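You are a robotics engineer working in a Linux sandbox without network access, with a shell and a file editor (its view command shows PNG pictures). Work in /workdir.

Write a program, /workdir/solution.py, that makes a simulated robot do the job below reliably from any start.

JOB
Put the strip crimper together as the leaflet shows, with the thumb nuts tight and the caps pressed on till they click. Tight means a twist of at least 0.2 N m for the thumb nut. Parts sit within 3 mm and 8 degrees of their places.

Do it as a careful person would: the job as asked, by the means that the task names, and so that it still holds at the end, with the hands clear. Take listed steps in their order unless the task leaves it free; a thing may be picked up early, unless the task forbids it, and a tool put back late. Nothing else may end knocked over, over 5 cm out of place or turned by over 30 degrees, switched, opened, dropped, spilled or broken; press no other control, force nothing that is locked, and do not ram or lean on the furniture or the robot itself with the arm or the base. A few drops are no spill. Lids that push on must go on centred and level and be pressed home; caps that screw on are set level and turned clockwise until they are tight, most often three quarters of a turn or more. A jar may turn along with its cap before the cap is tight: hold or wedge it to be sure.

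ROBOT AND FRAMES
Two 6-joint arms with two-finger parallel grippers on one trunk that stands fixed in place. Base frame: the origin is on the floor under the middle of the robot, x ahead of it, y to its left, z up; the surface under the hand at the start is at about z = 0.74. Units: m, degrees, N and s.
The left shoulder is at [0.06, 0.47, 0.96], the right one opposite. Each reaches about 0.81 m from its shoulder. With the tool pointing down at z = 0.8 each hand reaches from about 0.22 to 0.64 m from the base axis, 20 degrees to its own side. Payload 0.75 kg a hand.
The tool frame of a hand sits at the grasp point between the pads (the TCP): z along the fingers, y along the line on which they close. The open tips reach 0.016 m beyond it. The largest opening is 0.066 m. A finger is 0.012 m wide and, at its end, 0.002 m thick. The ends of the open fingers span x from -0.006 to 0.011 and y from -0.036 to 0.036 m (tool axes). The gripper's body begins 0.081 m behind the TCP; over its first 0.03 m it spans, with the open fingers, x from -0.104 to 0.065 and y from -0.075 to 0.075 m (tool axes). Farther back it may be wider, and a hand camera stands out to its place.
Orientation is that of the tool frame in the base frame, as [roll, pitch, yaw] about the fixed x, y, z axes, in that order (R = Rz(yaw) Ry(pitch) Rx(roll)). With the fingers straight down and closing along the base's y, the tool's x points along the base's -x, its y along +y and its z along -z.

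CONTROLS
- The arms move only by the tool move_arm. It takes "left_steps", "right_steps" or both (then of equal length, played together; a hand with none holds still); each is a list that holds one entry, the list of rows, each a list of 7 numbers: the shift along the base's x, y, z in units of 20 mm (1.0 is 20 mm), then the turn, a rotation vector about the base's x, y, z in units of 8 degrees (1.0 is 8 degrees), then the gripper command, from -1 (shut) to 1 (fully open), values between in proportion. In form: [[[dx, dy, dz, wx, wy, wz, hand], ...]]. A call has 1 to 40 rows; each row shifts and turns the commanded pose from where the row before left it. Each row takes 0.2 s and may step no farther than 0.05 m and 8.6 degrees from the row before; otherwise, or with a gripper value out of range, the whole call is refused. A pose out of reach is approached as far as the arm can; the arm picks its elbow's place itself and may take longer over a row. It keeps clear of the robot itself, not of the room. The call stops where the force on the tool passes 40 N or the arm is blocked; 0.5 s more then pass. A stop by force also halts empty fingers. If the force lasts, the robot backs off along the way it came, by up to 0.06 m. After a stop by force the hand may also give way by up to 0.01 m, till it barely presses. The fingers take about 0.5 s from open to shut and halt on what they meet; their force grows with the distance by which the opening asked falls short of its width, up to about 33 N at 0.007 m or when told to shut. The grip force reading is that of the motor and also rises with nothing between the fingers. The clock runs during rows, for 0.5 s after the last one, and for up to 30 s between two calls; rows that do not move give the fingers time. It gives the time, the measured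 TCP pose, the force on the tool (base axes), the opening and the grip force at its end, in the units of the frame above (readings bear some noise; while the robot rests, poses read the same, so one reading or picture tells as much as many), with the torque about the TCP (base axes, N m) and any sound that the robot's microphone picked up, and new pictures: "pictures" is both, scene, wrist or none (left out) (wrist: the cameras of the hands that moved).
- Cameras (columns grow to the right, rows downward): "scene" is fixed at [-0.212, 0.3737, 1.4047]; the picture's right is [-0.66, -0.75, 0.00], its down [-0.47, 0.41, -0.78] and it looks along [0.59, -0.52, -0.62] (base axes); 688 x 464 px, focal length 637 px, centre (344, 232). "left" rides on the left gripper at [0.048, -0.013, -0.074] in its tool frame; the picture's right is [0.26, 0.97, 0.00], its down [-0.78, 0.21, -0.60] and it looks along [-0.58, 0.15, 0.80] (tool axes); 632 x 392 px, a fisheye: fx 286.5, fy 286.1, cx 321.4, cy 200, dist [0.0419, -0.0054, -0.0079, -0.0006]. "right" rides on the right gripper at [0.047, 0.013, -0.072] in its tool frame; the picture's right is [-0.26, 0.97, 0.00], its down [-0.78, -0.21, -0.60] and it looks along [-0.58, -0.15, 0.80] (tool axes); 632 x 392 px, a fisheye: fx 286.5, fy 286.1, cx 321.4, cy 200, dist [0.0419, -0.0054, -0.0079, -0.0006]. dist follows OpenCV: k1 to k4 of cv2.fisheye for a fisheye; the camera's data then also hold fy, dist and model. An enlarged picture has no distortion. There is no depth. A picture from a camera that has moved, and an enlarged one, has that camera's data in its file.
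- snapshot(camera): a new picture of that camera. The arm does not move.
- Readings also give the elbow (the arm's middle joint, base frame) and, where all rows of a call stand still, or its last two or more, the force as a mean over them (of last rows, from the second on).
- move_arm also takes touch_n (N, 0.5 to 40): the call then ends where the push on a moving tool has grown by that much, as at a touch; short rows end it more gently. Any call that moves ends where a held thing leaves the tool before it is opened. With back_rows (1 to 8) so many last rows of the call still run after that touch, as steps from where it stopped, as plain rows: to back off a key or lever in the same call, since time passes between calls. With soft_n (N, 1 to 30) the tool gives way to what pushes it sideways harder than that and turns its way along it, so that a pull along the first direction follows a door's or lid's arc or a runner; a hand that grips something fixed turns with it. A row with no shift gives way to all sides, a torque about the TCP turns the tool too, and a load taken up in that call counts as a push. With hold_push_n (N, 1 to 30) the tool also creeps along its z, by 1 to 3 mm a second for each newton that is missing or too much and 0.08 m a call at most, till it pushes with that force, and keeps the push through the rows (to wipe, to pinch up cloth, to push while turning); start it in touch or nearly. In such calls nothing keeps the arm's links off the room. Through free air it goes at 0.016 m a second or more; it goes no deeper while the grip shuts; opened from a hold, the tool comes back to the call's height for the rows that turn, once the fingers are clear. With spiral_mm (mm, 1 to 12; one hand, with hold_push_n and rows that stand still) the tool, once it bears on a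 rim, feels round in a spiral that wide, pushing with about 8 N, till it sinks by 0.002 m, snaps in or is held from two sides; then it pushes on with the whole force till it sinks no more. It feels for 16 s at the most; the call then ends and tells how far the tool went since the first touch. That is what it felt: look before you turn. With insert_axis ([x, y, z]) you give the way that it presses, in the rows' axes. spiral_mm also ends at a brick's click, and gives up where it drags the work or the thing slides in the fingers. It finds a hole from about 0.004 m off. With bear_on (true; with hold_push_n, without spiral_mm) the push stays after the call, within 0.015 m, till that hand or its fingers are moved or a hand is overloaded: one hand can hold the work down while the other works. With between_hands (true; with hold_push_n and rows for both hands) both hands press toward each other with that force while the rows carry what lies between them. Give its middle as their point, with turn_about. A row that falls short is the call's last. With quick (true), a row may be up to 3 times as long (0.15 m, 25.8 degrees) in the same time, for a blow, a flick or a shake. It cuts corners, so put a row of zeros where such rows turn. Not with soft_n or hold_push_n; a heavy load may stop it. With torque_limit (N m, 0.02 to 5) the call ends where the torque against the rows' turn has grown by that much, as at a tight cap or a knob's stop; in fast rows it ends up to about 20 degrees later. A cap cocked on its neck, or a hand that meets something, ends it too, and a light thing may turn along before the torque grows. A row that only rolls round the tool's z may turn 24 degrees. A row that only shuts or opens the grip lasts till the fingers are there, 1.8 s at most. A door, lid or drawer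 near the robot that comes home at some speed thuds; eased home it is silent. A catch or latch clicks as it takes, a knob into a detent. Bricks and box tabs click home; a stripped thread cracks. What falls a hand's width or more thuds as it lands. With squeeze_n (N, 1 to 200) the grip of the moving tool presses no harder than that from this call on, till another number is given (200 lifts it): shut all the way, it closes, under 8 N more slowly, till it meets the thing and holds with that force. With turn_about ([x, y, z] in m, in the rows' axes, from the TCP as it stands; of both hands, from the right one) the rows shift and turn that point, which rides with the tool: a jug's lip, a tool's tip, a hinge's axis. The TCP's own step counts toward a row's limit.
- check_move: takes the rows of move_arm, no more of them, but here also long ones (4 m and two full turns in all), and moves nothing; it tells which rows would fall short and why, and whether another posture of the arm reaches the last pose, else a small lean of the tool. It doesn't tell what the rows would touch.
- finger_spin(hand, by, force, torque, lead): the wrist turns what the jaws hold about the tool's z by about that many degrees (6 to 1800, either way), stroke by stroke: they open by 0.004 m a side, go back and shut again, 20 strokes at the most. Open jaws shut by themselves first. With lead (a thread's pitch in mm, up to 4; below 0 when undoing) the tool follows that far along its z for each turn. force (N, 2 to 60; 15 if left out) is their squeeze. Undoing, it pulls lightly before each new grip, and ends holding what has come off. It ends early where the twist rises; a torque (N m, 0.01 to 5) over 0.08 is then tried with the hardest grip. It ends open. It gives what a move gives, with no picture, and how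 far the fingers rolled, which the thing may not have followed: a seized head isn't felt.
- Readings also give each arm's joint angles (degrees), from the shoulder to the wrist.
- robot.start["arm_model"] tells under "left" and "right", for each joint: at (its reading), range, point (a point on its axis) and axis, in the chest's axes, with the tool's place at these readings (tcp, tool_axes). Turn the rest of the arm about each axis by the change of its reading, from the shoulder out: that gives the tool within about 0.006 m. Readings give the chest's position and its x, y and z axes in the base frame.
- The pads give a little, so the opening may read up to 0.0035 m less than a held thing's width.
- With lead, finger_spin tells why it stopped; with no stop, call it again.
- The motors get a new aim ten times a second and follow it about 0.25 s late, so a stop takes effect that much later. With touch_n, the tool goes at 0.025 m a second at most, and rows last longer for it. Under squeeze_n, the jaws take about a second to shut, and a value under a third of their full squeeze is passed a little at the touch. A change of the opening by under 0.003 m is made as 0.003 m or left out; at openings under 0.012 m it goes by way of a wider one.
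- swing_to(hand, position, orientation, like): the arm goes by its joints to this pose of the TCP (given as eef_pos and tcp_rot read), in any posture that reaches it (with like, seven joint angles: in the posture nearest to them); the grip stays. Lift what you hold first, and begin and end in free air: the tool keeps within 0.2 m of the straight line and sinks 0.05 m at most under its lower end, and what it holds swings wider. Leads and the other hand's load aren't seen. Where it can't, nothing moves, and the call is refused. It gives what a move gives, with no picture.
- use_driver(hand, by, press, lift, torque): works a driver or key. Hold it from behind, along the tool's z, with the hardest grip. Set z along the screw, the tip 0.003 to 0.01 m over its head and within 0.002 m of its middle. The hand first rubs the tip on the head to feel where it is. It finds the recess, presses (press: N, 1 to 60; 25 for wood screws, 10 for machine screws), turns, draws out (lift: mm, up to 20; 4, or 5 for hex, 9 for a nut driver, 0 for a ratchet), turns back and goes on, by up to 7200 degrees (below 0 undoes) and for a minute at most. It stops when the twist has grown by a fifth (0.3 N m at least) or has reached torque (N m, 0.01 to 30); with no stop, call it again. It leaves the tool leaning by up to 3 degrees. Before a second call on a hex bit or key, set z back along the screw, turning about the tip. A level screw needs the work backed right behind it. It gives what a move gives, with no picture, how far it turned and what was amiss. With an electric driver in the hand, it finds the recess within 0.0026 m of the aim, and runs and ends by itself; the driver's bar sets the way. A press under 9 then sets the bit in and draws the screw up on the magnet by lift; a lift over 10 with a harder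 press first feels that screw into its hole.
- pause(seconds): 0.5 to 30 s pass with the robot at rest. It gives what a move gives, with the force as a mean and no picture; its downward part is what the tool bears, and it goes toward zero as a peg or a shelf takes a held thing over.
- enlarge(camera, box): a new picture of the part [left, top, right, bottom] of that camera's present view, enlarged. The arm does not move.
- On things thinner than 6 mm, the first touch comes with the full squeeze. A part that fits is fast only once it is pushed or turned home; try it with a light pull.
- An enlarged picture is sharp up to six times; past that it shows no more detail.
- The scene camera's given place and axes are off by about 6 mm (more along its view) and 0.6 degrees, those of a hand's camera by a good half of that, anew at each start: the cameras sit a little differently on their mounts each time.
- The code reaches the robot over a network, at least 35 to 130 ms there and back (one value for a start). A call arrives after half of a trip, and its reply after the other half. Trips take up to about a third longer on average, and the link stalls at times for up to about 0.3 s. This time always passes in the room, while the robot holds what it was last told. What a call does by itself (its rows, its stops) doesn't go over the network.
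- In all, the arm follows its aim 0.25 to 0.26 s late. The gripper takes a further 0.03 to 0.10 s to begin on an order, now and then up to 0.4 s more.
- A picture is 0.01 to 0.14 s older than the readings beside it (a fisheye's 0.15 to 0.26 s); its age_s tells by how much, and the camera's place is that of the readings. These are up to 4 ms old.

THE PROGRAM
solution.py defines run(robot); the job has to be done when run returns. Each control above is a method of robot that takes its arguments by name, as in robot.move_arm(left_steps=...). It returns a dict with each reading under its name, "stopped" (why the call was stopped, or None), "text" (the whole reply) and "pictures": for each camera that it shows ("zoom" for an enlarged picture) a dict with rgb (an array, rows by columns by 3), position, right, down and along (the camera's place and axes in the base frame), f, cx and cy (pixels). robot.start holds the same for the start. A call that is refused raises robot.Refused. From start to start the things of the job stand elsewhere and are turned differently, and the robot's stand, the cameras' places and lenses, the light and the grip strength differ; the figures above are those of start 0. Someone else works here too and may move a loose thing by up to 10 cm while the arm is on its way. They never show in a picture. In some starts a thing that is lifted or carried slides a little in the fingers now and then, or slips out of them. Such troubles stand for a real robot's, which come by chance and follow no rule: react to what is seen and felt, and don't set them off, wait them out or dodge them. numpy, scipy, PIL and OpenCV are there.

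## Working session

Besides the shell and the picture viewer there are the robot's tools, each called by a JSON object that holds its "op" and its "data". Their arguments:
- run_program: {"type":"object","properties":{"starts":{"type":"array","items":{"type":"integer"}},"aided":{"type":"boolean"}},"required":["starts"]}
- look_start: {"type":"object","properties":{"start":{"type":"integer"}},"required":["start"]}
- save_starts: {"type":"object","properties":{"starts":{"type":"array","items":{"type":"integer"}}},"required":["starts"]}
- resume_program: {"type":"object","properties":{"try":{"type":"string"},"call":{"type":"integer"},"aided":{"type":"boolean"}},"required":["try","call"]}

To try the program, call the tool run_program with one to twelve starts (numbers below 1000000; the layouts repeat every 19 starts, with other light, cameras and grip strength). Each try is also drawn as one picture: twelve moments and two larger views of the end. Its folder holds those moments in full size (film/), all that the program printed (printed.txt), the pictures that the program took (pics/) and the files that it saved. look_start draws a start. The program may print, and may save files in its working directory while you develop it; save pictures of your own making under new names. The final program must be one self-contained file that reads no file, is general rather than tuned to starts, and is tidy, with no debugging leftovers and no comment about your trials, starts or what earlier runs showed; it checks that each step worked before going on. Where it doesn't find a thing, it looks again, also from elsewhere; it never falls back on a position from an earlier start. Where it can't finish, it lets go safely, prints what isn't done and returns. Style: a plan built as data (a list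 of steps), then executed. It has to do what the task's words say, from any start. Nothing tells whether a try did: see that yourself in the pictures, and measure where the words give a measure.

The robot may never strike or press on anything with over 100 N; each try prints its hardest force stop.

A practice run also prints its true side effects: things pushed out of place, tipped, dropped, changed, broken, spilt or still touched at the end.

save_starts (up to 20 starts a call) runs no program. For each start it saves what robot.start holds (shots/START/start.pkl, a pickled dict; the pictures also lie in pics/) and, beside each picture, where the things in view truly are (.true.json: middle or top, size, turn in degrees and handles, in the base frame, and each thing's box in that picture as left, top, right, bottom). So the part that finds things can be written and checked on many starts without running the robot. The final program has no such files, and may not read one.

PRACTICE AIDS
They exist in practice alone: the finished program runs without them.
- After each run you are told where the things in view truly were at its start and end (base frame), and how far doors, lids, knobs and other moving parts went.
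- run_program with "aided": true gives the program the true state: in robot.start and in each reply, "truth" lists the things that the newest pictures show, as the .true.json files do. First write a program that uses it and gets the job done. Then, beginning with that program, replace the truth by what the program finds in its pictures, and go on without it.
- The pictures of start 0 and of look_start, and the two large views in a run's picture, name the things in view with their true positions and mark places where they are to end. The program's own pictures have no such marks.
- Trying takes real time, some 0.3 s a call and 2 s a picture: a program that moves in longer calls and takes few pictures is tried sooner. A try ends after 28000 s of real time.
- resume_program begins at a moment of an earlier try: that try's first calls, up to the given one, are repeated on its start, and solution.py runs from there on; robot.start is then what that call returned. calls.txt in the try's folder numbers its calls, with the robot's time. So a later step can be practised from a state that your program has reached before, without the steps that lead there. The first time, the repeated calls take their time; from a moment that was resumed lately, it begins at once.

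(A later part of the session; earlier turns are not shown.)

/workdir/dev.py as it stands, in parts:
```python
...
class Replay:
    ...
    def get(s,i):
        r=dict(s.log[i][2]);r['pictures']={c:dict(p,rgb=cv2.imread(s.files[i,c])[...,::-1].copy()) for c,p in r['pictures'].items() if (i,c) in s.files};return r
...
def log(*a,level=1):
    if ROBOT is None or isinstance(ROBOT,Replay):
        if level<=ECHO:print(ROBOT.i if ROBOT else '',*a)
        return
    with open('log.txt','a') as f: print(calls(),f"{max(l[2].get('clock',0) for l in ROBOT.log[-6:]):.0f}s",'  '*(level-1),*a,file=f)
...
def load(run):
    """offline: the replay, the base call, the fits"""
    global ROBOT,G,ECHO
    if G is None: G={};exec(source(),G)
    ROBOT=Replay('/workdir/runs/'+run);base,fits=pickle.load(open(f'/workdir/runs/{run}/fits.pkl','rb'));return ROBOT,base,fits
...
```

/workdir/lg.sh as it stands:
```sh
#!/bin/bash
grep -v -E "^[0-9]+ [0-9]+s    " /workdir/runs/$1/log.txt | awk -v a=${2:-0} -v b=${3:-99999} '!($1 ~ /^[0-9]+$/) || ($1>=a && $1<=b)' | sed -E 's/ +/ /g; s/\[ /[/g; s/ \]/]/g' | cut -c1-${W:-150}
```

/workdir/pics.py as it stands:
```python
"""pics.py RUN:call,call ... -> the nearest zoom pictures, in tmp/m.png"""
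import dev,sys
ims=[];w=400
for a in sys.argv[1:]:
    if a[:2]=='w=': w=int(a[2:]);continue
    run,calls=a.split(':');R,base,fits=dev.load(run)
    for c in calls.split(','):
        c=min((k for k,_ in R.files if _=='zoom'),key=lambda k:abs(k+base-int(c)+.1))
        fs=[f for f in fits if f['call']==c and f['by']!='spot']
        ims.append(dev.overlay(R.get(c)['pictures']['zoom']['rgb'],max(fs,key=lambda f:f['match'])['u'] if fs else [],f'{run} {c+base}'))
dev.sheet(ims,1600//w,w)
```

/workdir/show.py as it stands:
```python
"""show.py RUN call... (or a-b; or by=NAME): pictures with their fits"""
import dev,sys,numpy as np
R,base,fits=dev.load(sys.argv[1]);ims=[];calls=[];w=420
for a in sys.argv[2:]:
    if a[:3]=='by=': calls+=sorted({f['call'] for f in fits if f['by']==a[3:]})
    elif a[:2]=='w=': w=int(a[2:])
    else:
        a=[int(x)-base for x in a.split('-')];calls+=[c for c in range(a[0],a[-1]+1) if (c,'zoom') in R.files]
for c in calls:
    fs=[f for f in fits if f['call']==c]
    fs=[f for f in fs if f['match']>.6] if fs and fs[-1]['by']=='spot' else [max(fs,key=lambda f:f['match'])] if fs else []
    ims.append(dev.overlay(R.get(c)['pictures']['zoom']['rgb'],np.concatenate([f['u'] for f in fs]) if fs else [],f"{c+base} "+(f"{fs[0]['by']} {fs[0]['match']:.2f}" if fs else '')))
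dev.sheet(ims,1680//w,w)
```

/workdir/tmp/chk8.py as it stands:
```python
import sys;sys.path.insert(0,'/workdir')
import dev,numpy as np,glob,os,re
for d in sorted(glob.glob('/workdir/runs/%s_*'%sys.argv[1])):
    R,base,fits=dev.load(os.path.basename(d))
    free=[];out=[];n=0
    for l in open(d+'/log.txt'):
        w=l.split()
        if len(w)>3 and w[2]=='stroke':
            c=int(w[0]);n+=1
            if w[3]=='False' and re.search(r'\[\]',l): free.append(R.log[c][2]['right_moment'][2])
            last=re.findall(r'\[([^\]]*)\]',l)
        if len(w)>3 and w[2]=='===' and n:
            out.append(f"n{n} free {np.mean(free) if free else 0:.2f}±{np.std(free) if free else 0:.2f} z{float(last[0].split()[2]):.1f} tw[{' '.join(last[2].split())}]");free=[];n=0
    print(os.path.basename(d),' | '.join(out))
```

```bash
cd /workdir; grep -E "TROUBLE|gone|held\?|Traceback" runs/030_*/log.txt | sed -E 's/runs\/030_start//; s/\/log.txt:/ /; s/ +/ /g' | cut -c1-130; python3 tmp/chk8.py 030 | cut -c1-200
```

```text
401 1035 1256s TROUBLE the thumb nut is not in its place
402 1097 1383s held? 0.35
402 1098 1383s TROUBLE the knob does not lie in the fingers as it should
402 1104 1391s held? 0.37
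402 1105 1391s TROUBLE the knob does not lie in the fingers as it should
402 1111 1400s held? 0.35
402 1112 1400s TROUBLE the knob does not lie in the fingers as it should
402 1118 1409s held? 0.34
402 1119 1409s TROUBLE the knob does not lie in the fingers as it should
402 1125 1418s held? 0.38
402 1126 1418s TROUBLE the knob does not lie in the fingers as it should
402 1132 1426s held? 0.33
404 945 1145s TROUBLE the thumb nut is not in its place
405 248 343s TROUBLE the bronze collar is not where it was
405 260 355s gone bronze collar [0.277 0.03 0.743]
405 262 357s gone bronze collar [0.277 0.03 0.743]
406 747 939s TROUBLE the base is not where it was
406 764 962s gone thumb nut [ 0.326 -0.112 0.747]
406 769 968s TROUBLE the thumb nut is not where it was
406 780 981s gone thumb nut [ 0.327 -0.113 0.748]
406 785 990s TROUBLE the thumb nut is not where it was
406 796 1004s gone thumb nut [ 0.327 -0.113 0.748]
406 798 1005s gone thumb nut [ 0.327 -0.113 0.748]
406 831 1053s TROUBLE the right arm was stopped: stopped in row 5 (right hand): the held thing left the tool; the commanded pose i
406 841 1063s gone thumb nut [ 0.327 -0.111 0.748]
406 843 1066s gone thumb nut [ 0.327 -0.111 0.748]
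406 1384 1654s TROUBLE the thumb nut does not get tight
406 1880 2183s TROUBLE the thumb nut does not get tight
406 2403 2742s TROUBLE the thumb nut does not get tight
406 2936 3323s TROUBLE the thumb nut does not get tight
408 281 358s gone driving roller [ 0.404 -0.398 0.768]
408 283 360s gone driving roller [ 0.404 -0.398 0.768]
409 538 686s TROUBLE the left arm was stopped: stopped in row 6 (left hand): the held thing left the tool; the commanded pose is n
409 744 953s TROUBLE the thumb nut is not where it was
409 749 958s gone thumb nut [0.46 0.269 0.747]
409 751 960s gone thumb nut [0.46 0.269 0.747]
409 924 1188s TROUBLE the thumb nut is not in its place
409 965 1249s TROUBLE the right arm was stopped: stopped in row 5 (right hand): the held thing left the tool; the commanded pose i
409 975 1261s gone thumb nut [0.276 0.034 0.749]
409 977 1264s gone thumb nut [0.276 0.034 0.749]
409 1055 1422s TROUBLE no thumb nut is to be seen
409 1141 1594s TROUBLE no thumb nut is to be seen
409 1227 1766s TROUBLE no thumb nut is to be seen
409 1235 1777s Traceback (most recent call last):
410 823 1111s TROUBLE the right arm was stopped: stopped in row 1 (right hand): the held thing left the tool; the commanded pose i
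410 1161 1557s TROUBLE the thumb nut is not in its place
411 363 459s TROUBLE the guide roller is not where it was
411 368 464s gone guide roller [0.418 0.211 0.755]
411 370 466s gone guide roller [0.418 0.211 0.755]
030_start400 n9 free 0.03±0.04 z40.5 tw[0.35] | n9 free 0.06±0.04 z40.1 tw[0.34] | n9 free 0.07±0.04 z41.7 tw[0.34]
030_start401 n11 free 0.02±0.03 z41.0 tw[0.29 0.3 0.28] | n9 free 0.04±0.06 z41.3 tw[0.35] | n9 free 0.03±0.02 z41.7 tw[0.33]
030_start402 n10 free 0.06±0.05 z40.7 tw[0.29 0.34] | n10 free 0.11±0.04 z41.2 tw[0.33 0.35] | n9 free 0.08±0.04 z41.1 tw[0.35]
030_start403 n13 free 0.02±0.05 z40.1 tw[0.25 0.24 0.26 0.27 0.3] | n11 free 0.02±0.05 z41.5 tw[0.27 0.3 0.3] | n9 free 0.02±0.05 z41.1 tw[0.38]
030_start404 n12 free 0.05±0.04 z40.9 tw[0.28 0.24 0.27 0.28] | n10 free 0.06±0.05 z41.7 tw[0.28 0.36] | n9 free 0.05±0.05 z40.9 tw[0.37]
030_start405 n9 free -0.01±0.03 z40.3 tw[0.34] | n9 free 0.01±0.03 z40.4 tw[0.35] | n9 free 0.08±0.01 z41.4 tw[0.34]
030_start406 n9 free 0.06±0.02 z40.7 tw[0.36]
030_start407 n11 free -0.00±0.05 z41.4 tw[0.28 0.31 0.28] | n10 free 0.04±0.05 z41.3 tw[0.3 0.33] | n9 free -0.03±0.06 z41.4 tw[0.36]
030_start408 n12 free 0.04±0.03 z41.3 tw[0.28 0.26 0.26 0.25] | n12 free 0.06±0.03 z41.5 tw[0.28 0.28 0.25 0.28] | n10 free 0.06±0.04 z42.0 tw[0.22 0.31]
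030_start409 n10 free 0.01±0.02 z40.5 tw[0.06 0.36] | n9 free 0.05±0.06 z41.4 tw[0.34]
030_start410 n9 free 0.09±0.02 z40.2 tw[0.34] | n9 free 0.01±0.04 z40.2 tw[0.35] | n9 free 0.04±0.03 z40.5 tw[0.34]
030_start411 n9 free 0.04±0.04 z40.6 tw[0.34] | n9 free 0.02±0.03 z41.1 tw[0.34] | n9 free 0.04±0.02 z41.1 tw[0.35]
```

```bash
cd /workdir && W=170 ./lg.sh 030_start406 715 960 | head -120
```

```text
717 897s close 1 [-0.1 0. -0.8]
720 901s shut [0.2 0.7 -0.1] opening 0.0245 33.1
724 906s held 1 187 moved [0.4 -0.4 -1.3 0.3 0.1 0.] at [-3.79 0.25 1.98] axis [0.1 -0.5]
726 910s set down [1.1 0. -1.5] [1.9 -3.5 7.3]
732 920s grasp thumb nut right yaw 58 lean 0 cost 0.0
736 924s close 1 [-1.2 0. 0.4]
742 932s shut [-0.2 -0.4 -1.1] opening 0.0248 32.6
746 939s held 1 189 moved [0. -0.1 2.3 -0. -0.2 -0.1] at [-3.09 -0.12 3.05] axis [-0.2 0.1]
747 939s base 0.21 95 [-0. -0. -0.12 -0.19 -1.37 -0.01]
747 939s TROUBLE the base is not where it was
751 944s base 0.9 164 [0.07 0.03 -1.43 -0.55 3.21 0.23]
751 944s base 0.91 161 [0.13 0.09 -1.41 -0.57 3.21 0.28]
751 944s spot [0.325 -0.114 0.74] 0.6
753 948s held 1 188 moved [-0.1 0. 0. 0. -0. -0.1] at [-3.08 -0.14 3.1] axis [-0.3 0.1]
755 952s set down [0.8 2.1 0.1] [2.2 2.8 3.9]
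760 959s base 0.9 168 [-0. -0.02 0.05 0.54 -0.03 -0.41]
761 959s check 0.07 [-0.1 0. 2.1 -0.5 1.8 -0.2]
762 959s check 0.12 [-0. 0. 2.4 -0.2 -0.3 10.3]
762 959s far 0.454
764 962s gone thumb nut [0.326 -0.112 0.747]
766 964s grasp thumb nut right yaw 82 lean 0 cost 0.7
769 968s close 0.49 [-1.4 -1.2 1.5]
769 968s TROUBLE the thumb nut is not where it was
774 974s base 0.92 255 [-0.01 0.05 -0.07 -0.72 0.14 0.8]
774 974s base 0.91 257 [-0.01 0.06 -0.07 -0.72 0.14 0.78]
776 978s base 0.9 160 [0.03 -0.05 0.12 0.75 -0.04 -1.41]
777 978s check 0.07 [-0.1 -0. -2.5 1.7 -0.2 0.2]
778 978s check 0.13 [0. 0. 1. -0.4 -0.2 10.8]
778 978s far 0.454
780 981s gone thumb nut [0.327 -0.113 0.748]
782 983s grasp thumb nut right yaw -82 lean 0 cost 0.1
785 990s close 0.51 [-0.9 1.3 0.8]
785 990s TROUBLE the thumb nut is not where it was
790 997s base 0.9 259 [0.03 0.02 -0.11 -0.65 0.79 1.53]
790 997s base 0.92 257 [0.03 0.02 -0.12 -0.65 0.79 1.52]
792 1001s base 0.91 163 [0.01 -0.02 0.11 0.53 -0.9 -1.03]
793 1001s check 0.07 [-0.1 -0.1 0. 1.7 0. -0.2]
794 1001s check 0.1 [-0. 0.1 4. -0.3 -0.1 10.6]
794 1001s far 0.454
796 1004s gone thumb nut [0.327 -0.113 0.748]
798 1005s gone thumb nut [0.327 -0.113 0.748]
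801 1010s spot [0.33 0.005 0.744] 0.5
801 1010s grasp thumb nut left yaw -38 lean 0 cost 0.0
804 1014s close 1 [0.1 -0.1 -0.7]
808 1019s shut [0.6 0.2 0.1] opening 0.0248 33.1
812 1024s held 1 192 moved [0.1 -0.2 -0. 0.3 0. 0.4] at [-3.99 0.15 1.41] axis [0. -0.3]
814 1028s set down [0.1 1.3 -1.2] [-2.3 3.1 6.4]
820 1038s grasp thumb nut right yaw 60 lean 0 cost 0.0
824 1043s close 1 [-0.9 0.4 0.9]
829 1049s shut [-1. 1. -0.6] opening 0.0245 32.9
831 1053s TROUBLE the right arm was stopped: stopped in row 5 (right hand): the held thing left the tool; the commanded pose is now the measured one
835 1056s base 0.91 259 [-0.04 0.03 -0.09 -0.59 0.34 0.86]
835 1056s base 0.91 257 [-0.06 0.02 -0.09 -0.6 0.33 0.85]
837 1060s base 0.91 165 [0.03 -0.01 0.08 0.5 -0.31 -0.98]
838 1060s check 0.07 [-0.1 -0.1 4. -0.1 0.3 -0.3]
839 1060s check 0.12 [0. -0. 1.1 -0.2 0.1 13.8]
839 1060s far 0.454
841 1063s gone thumb nut [0.327 -0.111 0.748]
843 1066s gone thumb nut [0.327 -0.111 0.748]
845 1069s grasp thumb nut right yaw 51 lean 0 cost 0.0
848 1073s close 1 [-0.9 0.5 -0.3]
854 1080s shut [-0.1 -0.5 0.8] opening 0.0245 32.7
858 1087s held 1 181 moved [-0.1 -0.4 0.1 1.8 2.1 0.1] at [-6.03 -0.02 4.37] axis [0.4 0.3]
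859 1087s base 0.93 97 [-0.02 -0.04 0.05 0.34 -0.45 -0.27]
860 1089s === step hover 
861 1089s held 1 180 moved [-0.1 -0. -0.1 0. -0. -0.1] at [-6.02 -0.07 4.43] axis [0.4 0.4]
862 1089s base 1.0 49 [0. -0.01 0.07 0.31 0.05 0.22]
870 1097s gate 0.053 from [0.3 -0.1 1.7] dip [-0.3 -0.6 -2.5] push [1.1 1.1 -5.1] to [1.1 1.1 -5.1] [3.1 2.8 3.8]
873 1099s held 1 180 moved [-0. 0.1 -0.1 -0. -0. 0.] at [-5.98 -0.04 4.39] axis [0.3 0.4]
874 1101s stroke False [1.5 0.9 43.3] [1.5 2.1 -0.1] [] 
881 1111s shut [0.4 -0.2 -0.2] opening 0.0248 32.9
901 1130s stroke False [-0.2 -0.1 39.1] [2.2 0.3 0.7] [] 
908 1140s shut [0.2 -0.5 -0.9] opening 0.0248 32.9
928 1160s stroke False [-0.1 0.1 37.4] [0. -0.3 -0.1] [] 
934 1168s shut [0.3 0.7 -0.1] opening 0.0248 33.1
954 1188s stroke False [0.3 0.3 38.3] [-3.4 -1.7 0.3] [] 
```

```bash
cd /workdir && python3 pics.py 030_start406:746,747,753,760,764,769,835,843,848,858,873,877 w=400
```

```text
(no output)
```

View /workdir/tmp/m.png

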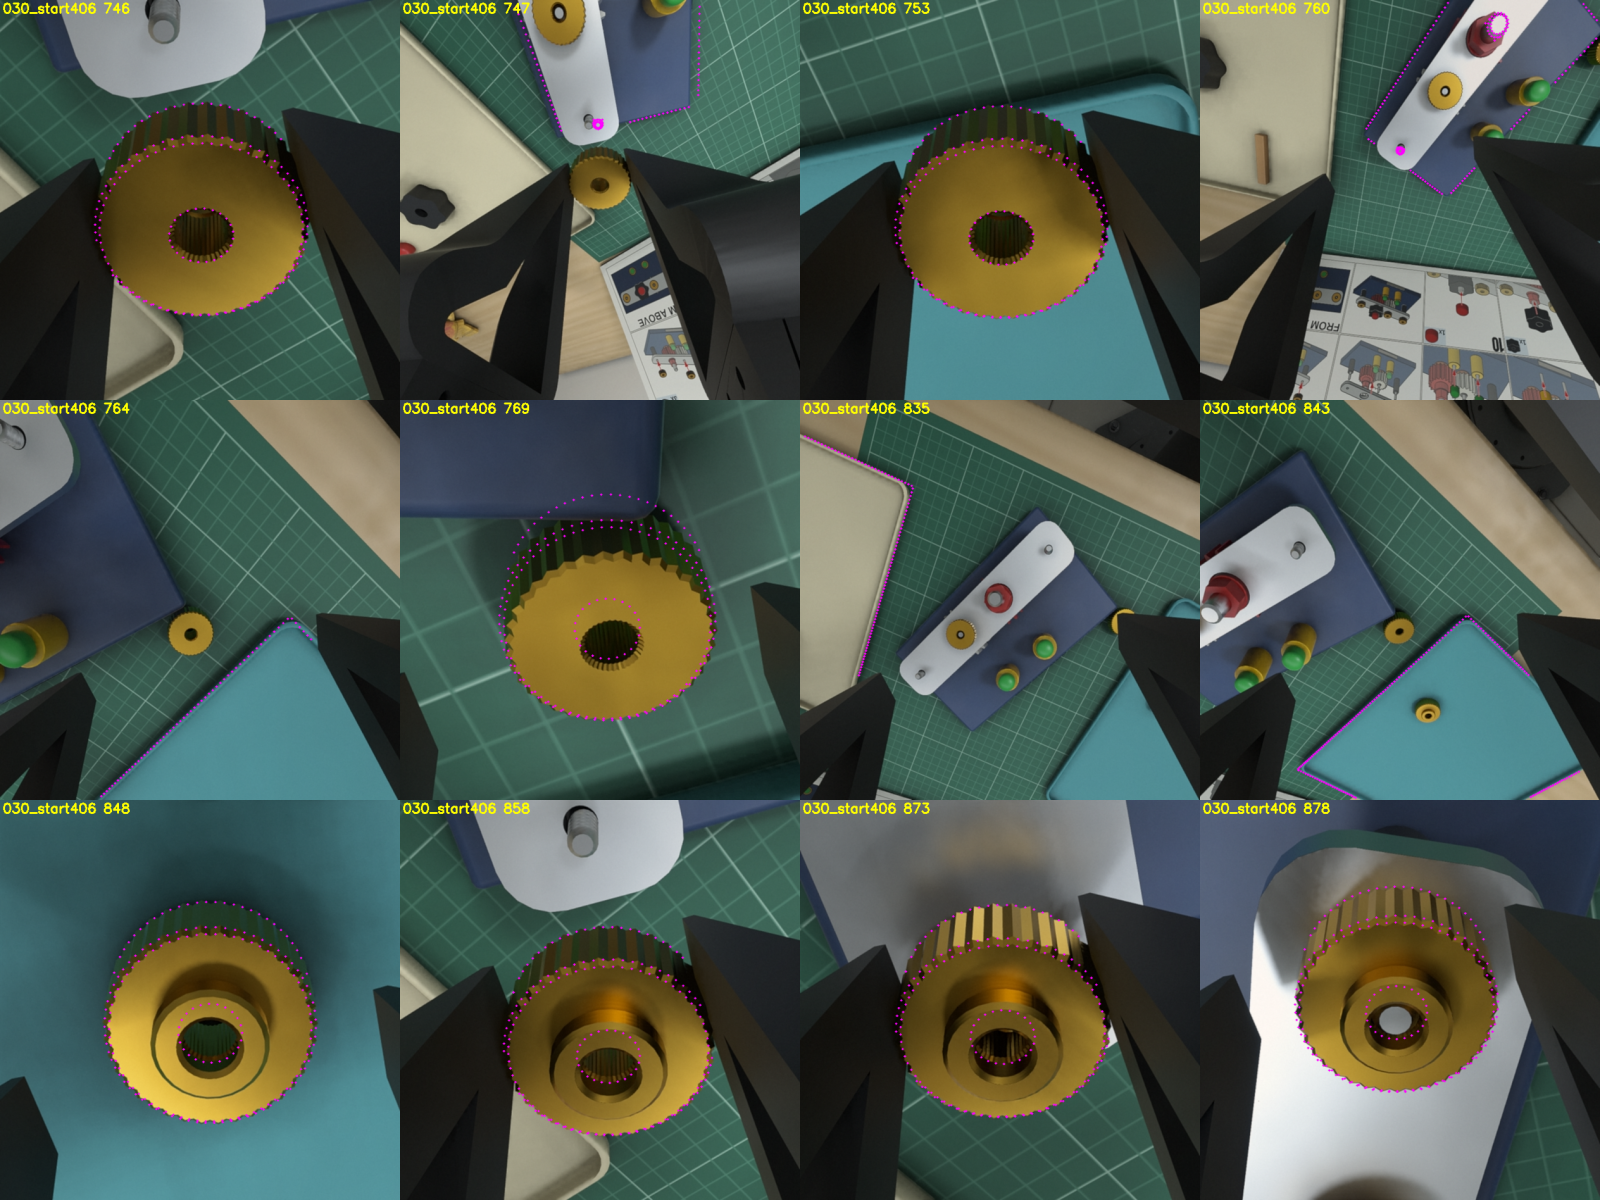

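```bash
cd /workdir && cat > tmp/chk20.py <<'EOF'
import sys;sys.path.insert(0,'/workdir')
import dev,numpy as np,pickle
for a in sys.argv[1:]:
    run,c=a.split(':');c=int(c);L=pickle.load(open(f'/workdir/runs/{run}/log.pkl','rb'))
    print('==',a)
    side='left' if 'left_steps' in L[c][1] else 'right'
    for i in range(c-4,c+1):
        n,kw,r=L[i]
        if n=='move_arm': print('  ',i,len(kw.get(side+'_steps',[[]])[0]),'rows t',r['clock'],'z',r[side+'_eef_pos'][2],'op',r[side+'_opening'],'gf',r[side+'_grasp_force'],'F',r[side+'_ft_force'],r.get('heard') or '',(r['stopped'] or '')[:18])
EOF
python3 tmp/chk20.py 028_start338:942 030_start406:831 030_start409:538 030_start409:965 030_start410:823 023_start213:878 028_start338:223 028_start218:229 019_start204:576 023_start218:534 024_start242:536 024_start326:522
```

```text
== 028_start338:942
   938 2 rows t 1239.8 z 0.7564 op 0.0367 gf 0.0 F [6.0, 11.8, -3.8]  
   939 2 rows t 1240.9 z 0.7566 op 0.0367 gf 0.0 F [6.0, 9.5, -6.1]  
   940 5 rows t 1242.5 z 0.7567 op 0.0246 gf 27.8 F [3.8, 11.3, 1.4]  
   941 4 rows t 1243.9 z 0.7721 op 0.0246 gf 27.8 F [3.5, 6.5, -6.9]  
   942 6 rows t 1246.2 z 0.8699 op 0.0 gf 21.5 F [0.6, 2.2, 0.1]  stopped in row 6 (
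== 030_start406:831
   827 4 rows t 1046.7 z 0.7671 op 0.0367 gf 0.1 F [-6.8, -10.4, 3.6]  
   828 2 rows t 1047.7 z 0.7668 op 0.0367 gf 0.0 F [-1.4, -3.3, 2.4]  
   829 5 rows t 1049.2 z 0.7669 op 0.0245 gf 32.9 F [-3.8, -8.6, -0.1]  
   830 4 rows t 1050.6 z 0.7837 op 0.0245 gf 32.4 F [2.2, 2.4, -7.3]  
   831 5 rows t 1052.7 z 0.8766 op 0.0 gf 25.1 F [-0.4, -0.1, 0.7]  stopped in row 5 (
== 030_start409:538
   534 2 rows t 679.4 z 0.7665 op 0.0367 gf 0.0 F [-1.5, 2.1, 1.4]  
   535 2 rows t 680.5 z 0.7642 op 0.0367 gf 0.1 F [-4.7, 4.2, 2.2]  
   536 5 rows t 682.1 z 0.7641 op 0.0244 gf 32.6 F [-5.9, 5.6, 0.2]  
   537 4 rows t 683.5 z 0.7775 op 0.0244 gf 33.3 F [-0.6, 0.7, -6.8]  
   538 6 rows t 686.2 z 0.8763 op 0.0 gf 25.6 F [-2.3, 2.3, -0.6] thud stopped in row 6 (
== 030_start409:965
   961 2 rows t 1242.5 z 0.7583 op 0.0367 gf 0.1 F [-1.5, -1.7, -1.1]  
   962 2 rows t 1243.5 z 0.7578 op 0.0367 gf 0.1 F [-4.3, -8.7, 2.4]  
   963 5 rows t 1245.2 z 0.7583 op 0.0244 gf 32.9 F [0.6, -0.7, 0.3]  
   964 4 rows t 1246.6 z 0.7763 op 0.0244 gf 32.9 F [0.7, 1.2, -6.6]  
   965 5 rows t 1248.6 z 0.874 op 0.0 gf 25.6 F [0.0, 0.5, -0.1]  stopped in row 5 (
== 030_start410:823
   819 3 rows t 1105.2 z 0.773 op 0.0369 gf 0.0 F [-1.3, -2.0, 3.2]  
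   820 4 rows t 1106.6 z 0.7598 op 0.0369 gf 0.0 F [0.0, 1.9, 2.5]  
   821 5 rows t 1108.3 z 0.7588 op 0.0243 gf 32.6 F [6.0, 11.1, -0.5]  
   822 4 rows t 1109.7 z 0.776 op 0.0262 gf 0.0 F [3.7, 5.2, -6.4]  
   823 5 rows t 1111.0 z 0.782 op 0.0 gf 26.5 F [0.6, 0.4, 1.0]  stopped in row 1 (
== 023_start213:878
   874 3 rows t 1194.4 z 0.7602 op 0.0368 gf 0.1 F [1.5, -0.3, 3.6]  
   875 2 rows t 1195.4 z 0.7614 op 0.0368 gf 0.0 F [7.6, -4.1, -5.8]  
   876 5 rows t 1197.0 z 0.7618 op 0.0248 gf 33.2 F [0.7, -0.7, -0.1]  
   877 4 rows t 1198.4 z 0.7805 op 0.0248 gf 32.8 F [2.1, -0.5, -8.1]  
   878 5 rows t 1200.5 z 0.8777 op 0.0 gf 25.8 F [-0.6, 0.9, 0.3]  stopped in row 5 (
== 028_start338:223
   220 3 rows t 302.6 z 0.7726 op 0.0364 gf 0.1 F [0.4, 0.9, 3.5]  
   221 3 rows t 303.8 z 0.7623 op 0.0364 gf 0.1 F [-7.7, -8.7, 3.3]  
   222 5 rows t 305.5 z 0.7623 op 0.0246 gf 27.4 F [0.6, 0.6, -1.1]  
   223 4 rows t 307.4 z 0.7797 op 0.0 gf 22.2 F [5.3, 7.5, -0.1]  stopped in row 4 (
== 028_start218:229
   225 5 rows t 310.3 z 0.8736 op 0.0244 gf 25.9 F [0.3, 0.2, -7.6]  
   226 7 rows t 312.3 z 0.8669 op 0.0244 gf 25.8 F [-11.1, -6.8, -1.3]  
   229 4 rows t 314.7 z 0.8332 op 0.0 gf 20.5 F [3.6, 2.1, 0.6]  stopped in row 4 (
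== 019_start204:576
   572 3 rows t 712.8 z 0.8543 op 0.0394 gf 30.9 F [1.1, 1.4, 2.8]  
   575 3 rows t 714.4 z 0.8322 op 0.0394 gf 31.4 F [1.9, 1.3, 2.8]  
   576 3 rows t 716.4 z 0.8291 op 0.0 gf 24.4 F [-1.0, -1.8, -1.3]  stopped in row 3 (
== 023_start218:534
   530 3 rows t 698.5 z 0.7802 op 0.051 gf 0.1 F [2.5, -0.2, 4.2]  
   531 3 rows t 699.8 z 0.7706 op 0.051 gf 0.0 F [3.3, 0.0, 3.5]  
   532 5 rows t 701.5 z 0.7706 op 0.0394 gf 25.9 F [0.4, -0.1, -2.0]  
   533 4 rows t 703.0 z 0.7885 op 0.0394 gf 25.6 F [4.5, 1.1, -8.7]  
   534 5 rows t 705.0 z 0.8721 op 0.0 gf 18.3 F [2.5, 0.0, 0.0]  stopped in row 5 (
== 024_start242:536
   532 3 rows t 656.0 z 0.7715 op 0.0507 gf 0.1 F [-4.3, -0.4, 4.4]  
   533 2 rows t 657.0 z 0.7704 op 0.0507 gf 0.0 F [-3.1, -0.2, 3.2]  
   534 5 rows t 658.6 z 0.7703 op 0.0393 gf 32.9 F [-2.1, -0.2, 0.3]  
   535 4 rows t 659.9 z 0.7905 op 0.0393 gf 33.0 F [2.2, 0.2, -7.9]  
   536 5 rows t 662.0 z 0.875 op 0.0 gf 25.6 F [1.2, -0.2, -0.2]  stopped in row 5 (
== 024_start326:522
   518 3 rows t 680.5 z 0.773 op 0.0508 gf 0.1 F [-0.3, 0.2, 4.0]  
   519 5 rows t 682.2 z 0.773 op 0.0392 gf 26.3 F [-5.4, -1.0, 0.0]  
   520 4 rows t 683.6 z 0.7909 op 0.0392 gf 26.1 F [4.2, -0.4, -7.6]  
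   521 5 rows t 685.3 z 0.8701 op 0.0392 gf 26.0 F [1.9, -0.2, -7.2]  
   522 9 rows t 687.9 z 0.8733 op 0.0 gf 20.7 F [-5.8, -3.4, -1.2]  stopped in row 8 (
```

```bash
cd /workdir && W=170 ./lg.sh 030_start402 1080 1175 | head -60; python3 pics.py 030_start402:1092,1096,1097,1104,1132,1133 w=500
```

```text
1083 1358s check 1 [0. 0.1 -3. 2. -1. -0.1]
1083 1358s === step 15 knob
1083 1358s far 0.475
1086 1368s grasp knob right yaw 0 lean 0 cost 0.0
1089 1371s close 0.97 [-0.3 -0.8 -0.3]
1093 1376s shut [-0.9 -0.1 -0.6] opening 0.049 32.6
1097 1383s held? 0.35
1098 1383s held 0.35 164 moved [-0.1 -2.4 2. 1.7 0.6 -2.6] at [-0.9 -0.3 9.75] axis [2.5 1.1]
1098 1383s TROUBLE the knob does not lie in the fingers as it should
1102 1388s base 0.99 71 [-0.01 -0. -0.7 -0.67 -0.28 0.26]
1102 1388s spot [0.315 -0.212 0.74] 0.6
1104 1391s held? 0.37
1105 1391s held 0.37 163 moved [-0. -0.4 -0. -0. 0.2 -0.8] at [0.81 0.15 7.96] axis [0.8 0.1]
1105 1391s TROUBLE the knob does not lie in the fingers as it should
1109 1396s base 1.0 84 [-0.01 -0. -0.04 -0.22 -0.09 0.07]
1109 1396s base 1.0 83 [-0.02 0.13 -0.06 -0.15 -0.09 0.14]
1109 1396s base 0.97 87 [-0.02 0.13 -0.06 -0.16 -0.09 0.14]
1109 1396s spot [0.31 -0.286 0.74] 0.6
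1111 1400s held? 0.35
1112 1400s held 0.35 164 moved [-0.3 -0.2 -1.3 -0.1 0. -0.7] at [1.01 0.11 7.87] axis [0.4 0.3]
1112 1400s TROUBLE the knob does not lie in the fingers as it should
1116 1406s base 1.0 77 [-0.01 -0. 0.04 0.12 0.79 0.28]
1116 1406s base 1.0 74 [-0.01 0.13 0.03 0.19 0.79 0.42]
1116 1406s base 0.95 81 [-0.01 0.13 0.03 0.18 0.8 0.41]
1116 1406s spot [0.345 -0.341 0.74] 0.6
1118 1409s held? 0.34
1119 1409s held 0.34 167 moved [-0.2 1.1 1.1 -1. -0. -0.] at [1.79 0.47 7.21] axis [-0.7 -0.5]
1119 1409s TROUBLE the knob does not lie in the fingers as it should
1123 1415s base 0.99 86 [-0.01 -0. -0. -0.55 -1.19 -0.05]
1123 1415s base 1.0 83 [-0.01 0.14 -0.01 -0.47 -1.18 -0.]
1123 1415s spot [0.315 -0.146 0.74] 0.6
1125 1418s held? 0.38
1126 1418s held 0.38 168 moved [-1.2 0.7 3.5 -1.2 -0.6 0.7] at [2.2 0.09 6.54] axis [-0.7 0.6]
1126 1418s TROUBLE the knob does not lie in the fingers as it should
1130 1423s base 1.0 84 [-0. -0. 0.05 0.26 0.6 0.05]
1130 1423s base 1.0 84 [0. -0. 0.05 0.25 0.6 0.07]
1130 1423s spot [0.415 -0.056 0.744] 0.6
1132 1426s held? 0.33
1133 1426s held 0.61 166 moved [-1. -0.2 8.8 -0.3 -0.2 -0.4] at [1.26 0. 7.64] axis [0.1 0.8]
1135 1431s set down [1.3 0.4 -0.3] [-7.8 -9.1 2.8]
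1140 1437s base 0.93 160 [0.03 0.02 -0.16 0.62 -0.3 -0.2]
1141 1437s check 0.28 [-0.1 0.2 0.8 1. 1.3 -1.4]
1142 1437s check 0.28 [0.1 0.1 6.4 0.9 1.5 0.6]
1142 1437s far 0.474
1144 1440s grasp knob right yaw 62 lean 0 cost 0.0
1147 1444s close 0.94 [-1.1 -1.5 -0.3]
1153 1451s shut [-0. 0.6 -0.4] opening 0.049 33.1
1157 1456s held 0.98 171 moved [0.4 0. -0.1 -0.1 0.6 0.3] at [-0.21 0.1 7.12] axis [0.6 0.1]
1158 1456s base 0.98 53 [0.01 -0.01 -0.31 0.42 -0.41 -0.49]
1159 1458s === step hover 
1160 1458s held 0.95 171 moved [-0. -0.1 0. -0. -0. -0.] at [-0.21 0.1 7.14] axis [0.6 0.2]
1161 1458s base 1.0 47 [-0. 0.01 -0.01 -0.03 -0.21 0.42]
1165 1463s gate 0.061 from [-0.2 0.4 1.8] dip [0.2 1.4 -0.8] push [0. -0.4 -4.7] to [0. -0.4 -4.7] [6. 4. 6.1]
1166 1463s held 0.96 171 moved [-0. -0. -0. 0. -0. 0.] at [-0.19 0.09 7.13] axis [0.5 0.2]
1167 1463s base 1.0 37 [0. -0.01 -0.09 0.15 0.13 -0.26]
1170 1466s gate 0.056 from [0.1 -0.3 1.4] dip [0.1 -0.1 -2.1] push [0.2 -0.6 -4.8] to [0.2 -0.6 -4.8] [3.8 2.1 2.3]
1171 1467s seat [0.44 -0.45 0.34] [-0.1 0.3 7.7]
```

View /workdir/tmp/m.png

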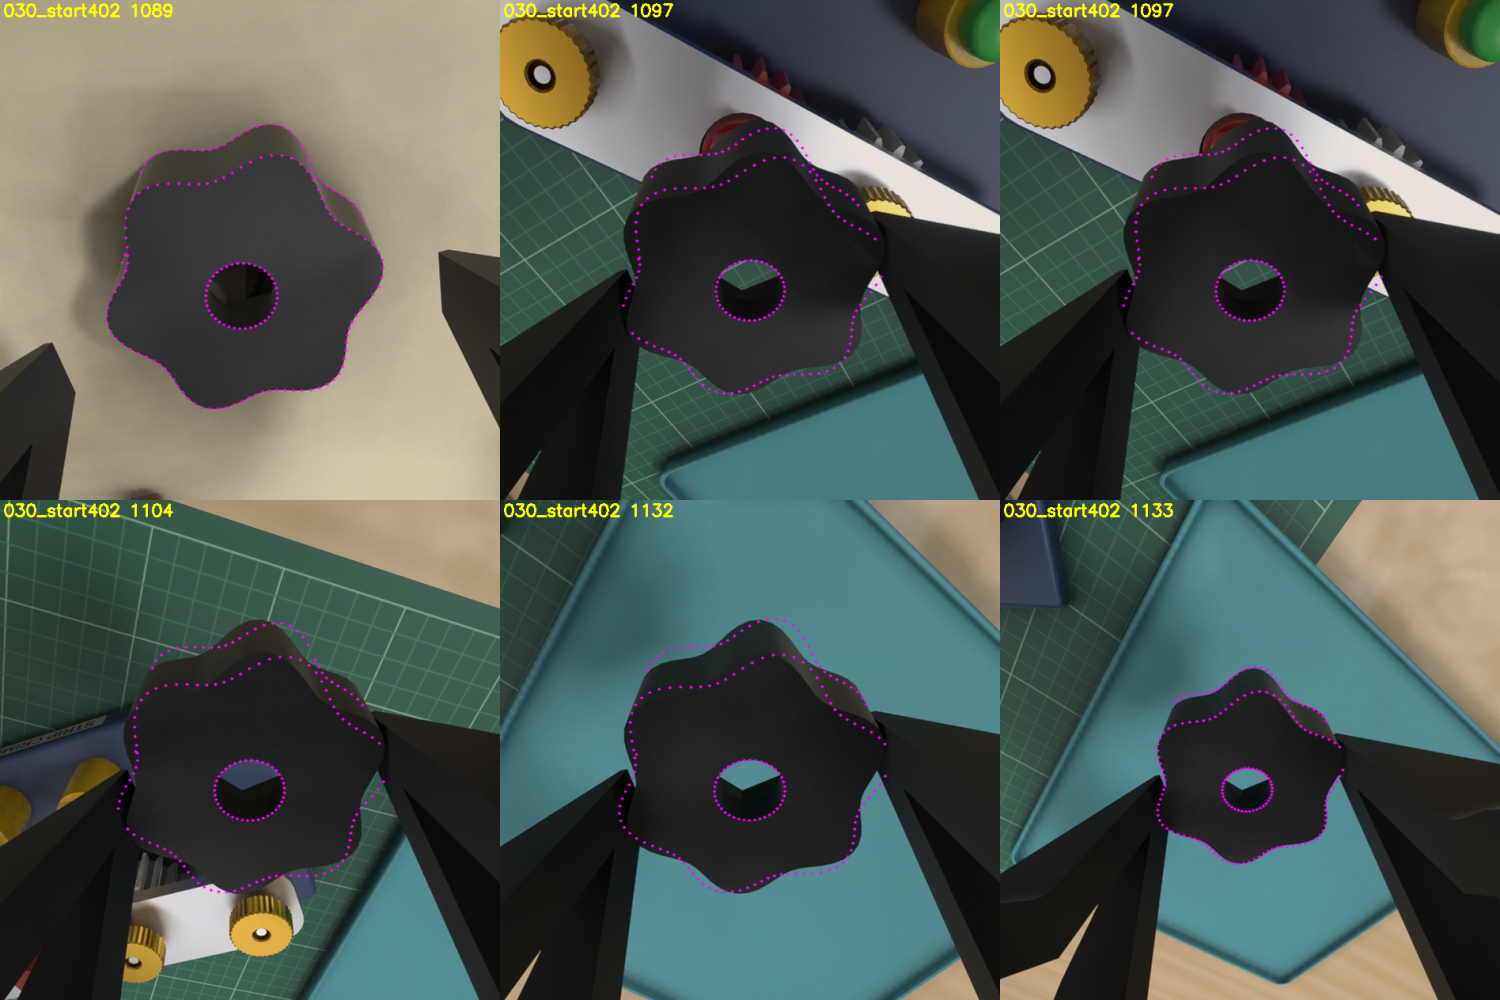

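```bash
cd /workdir && wc -l src/*.py
```

```text
   95 src/1_head.py
  163 src/2_vision.py
  185 src/3_shapes.py
  251 src/4_arm.py
   98 src/5_calib.py
  156 src/6_detect.py
  814 src/7_job.py
 1762 total
```

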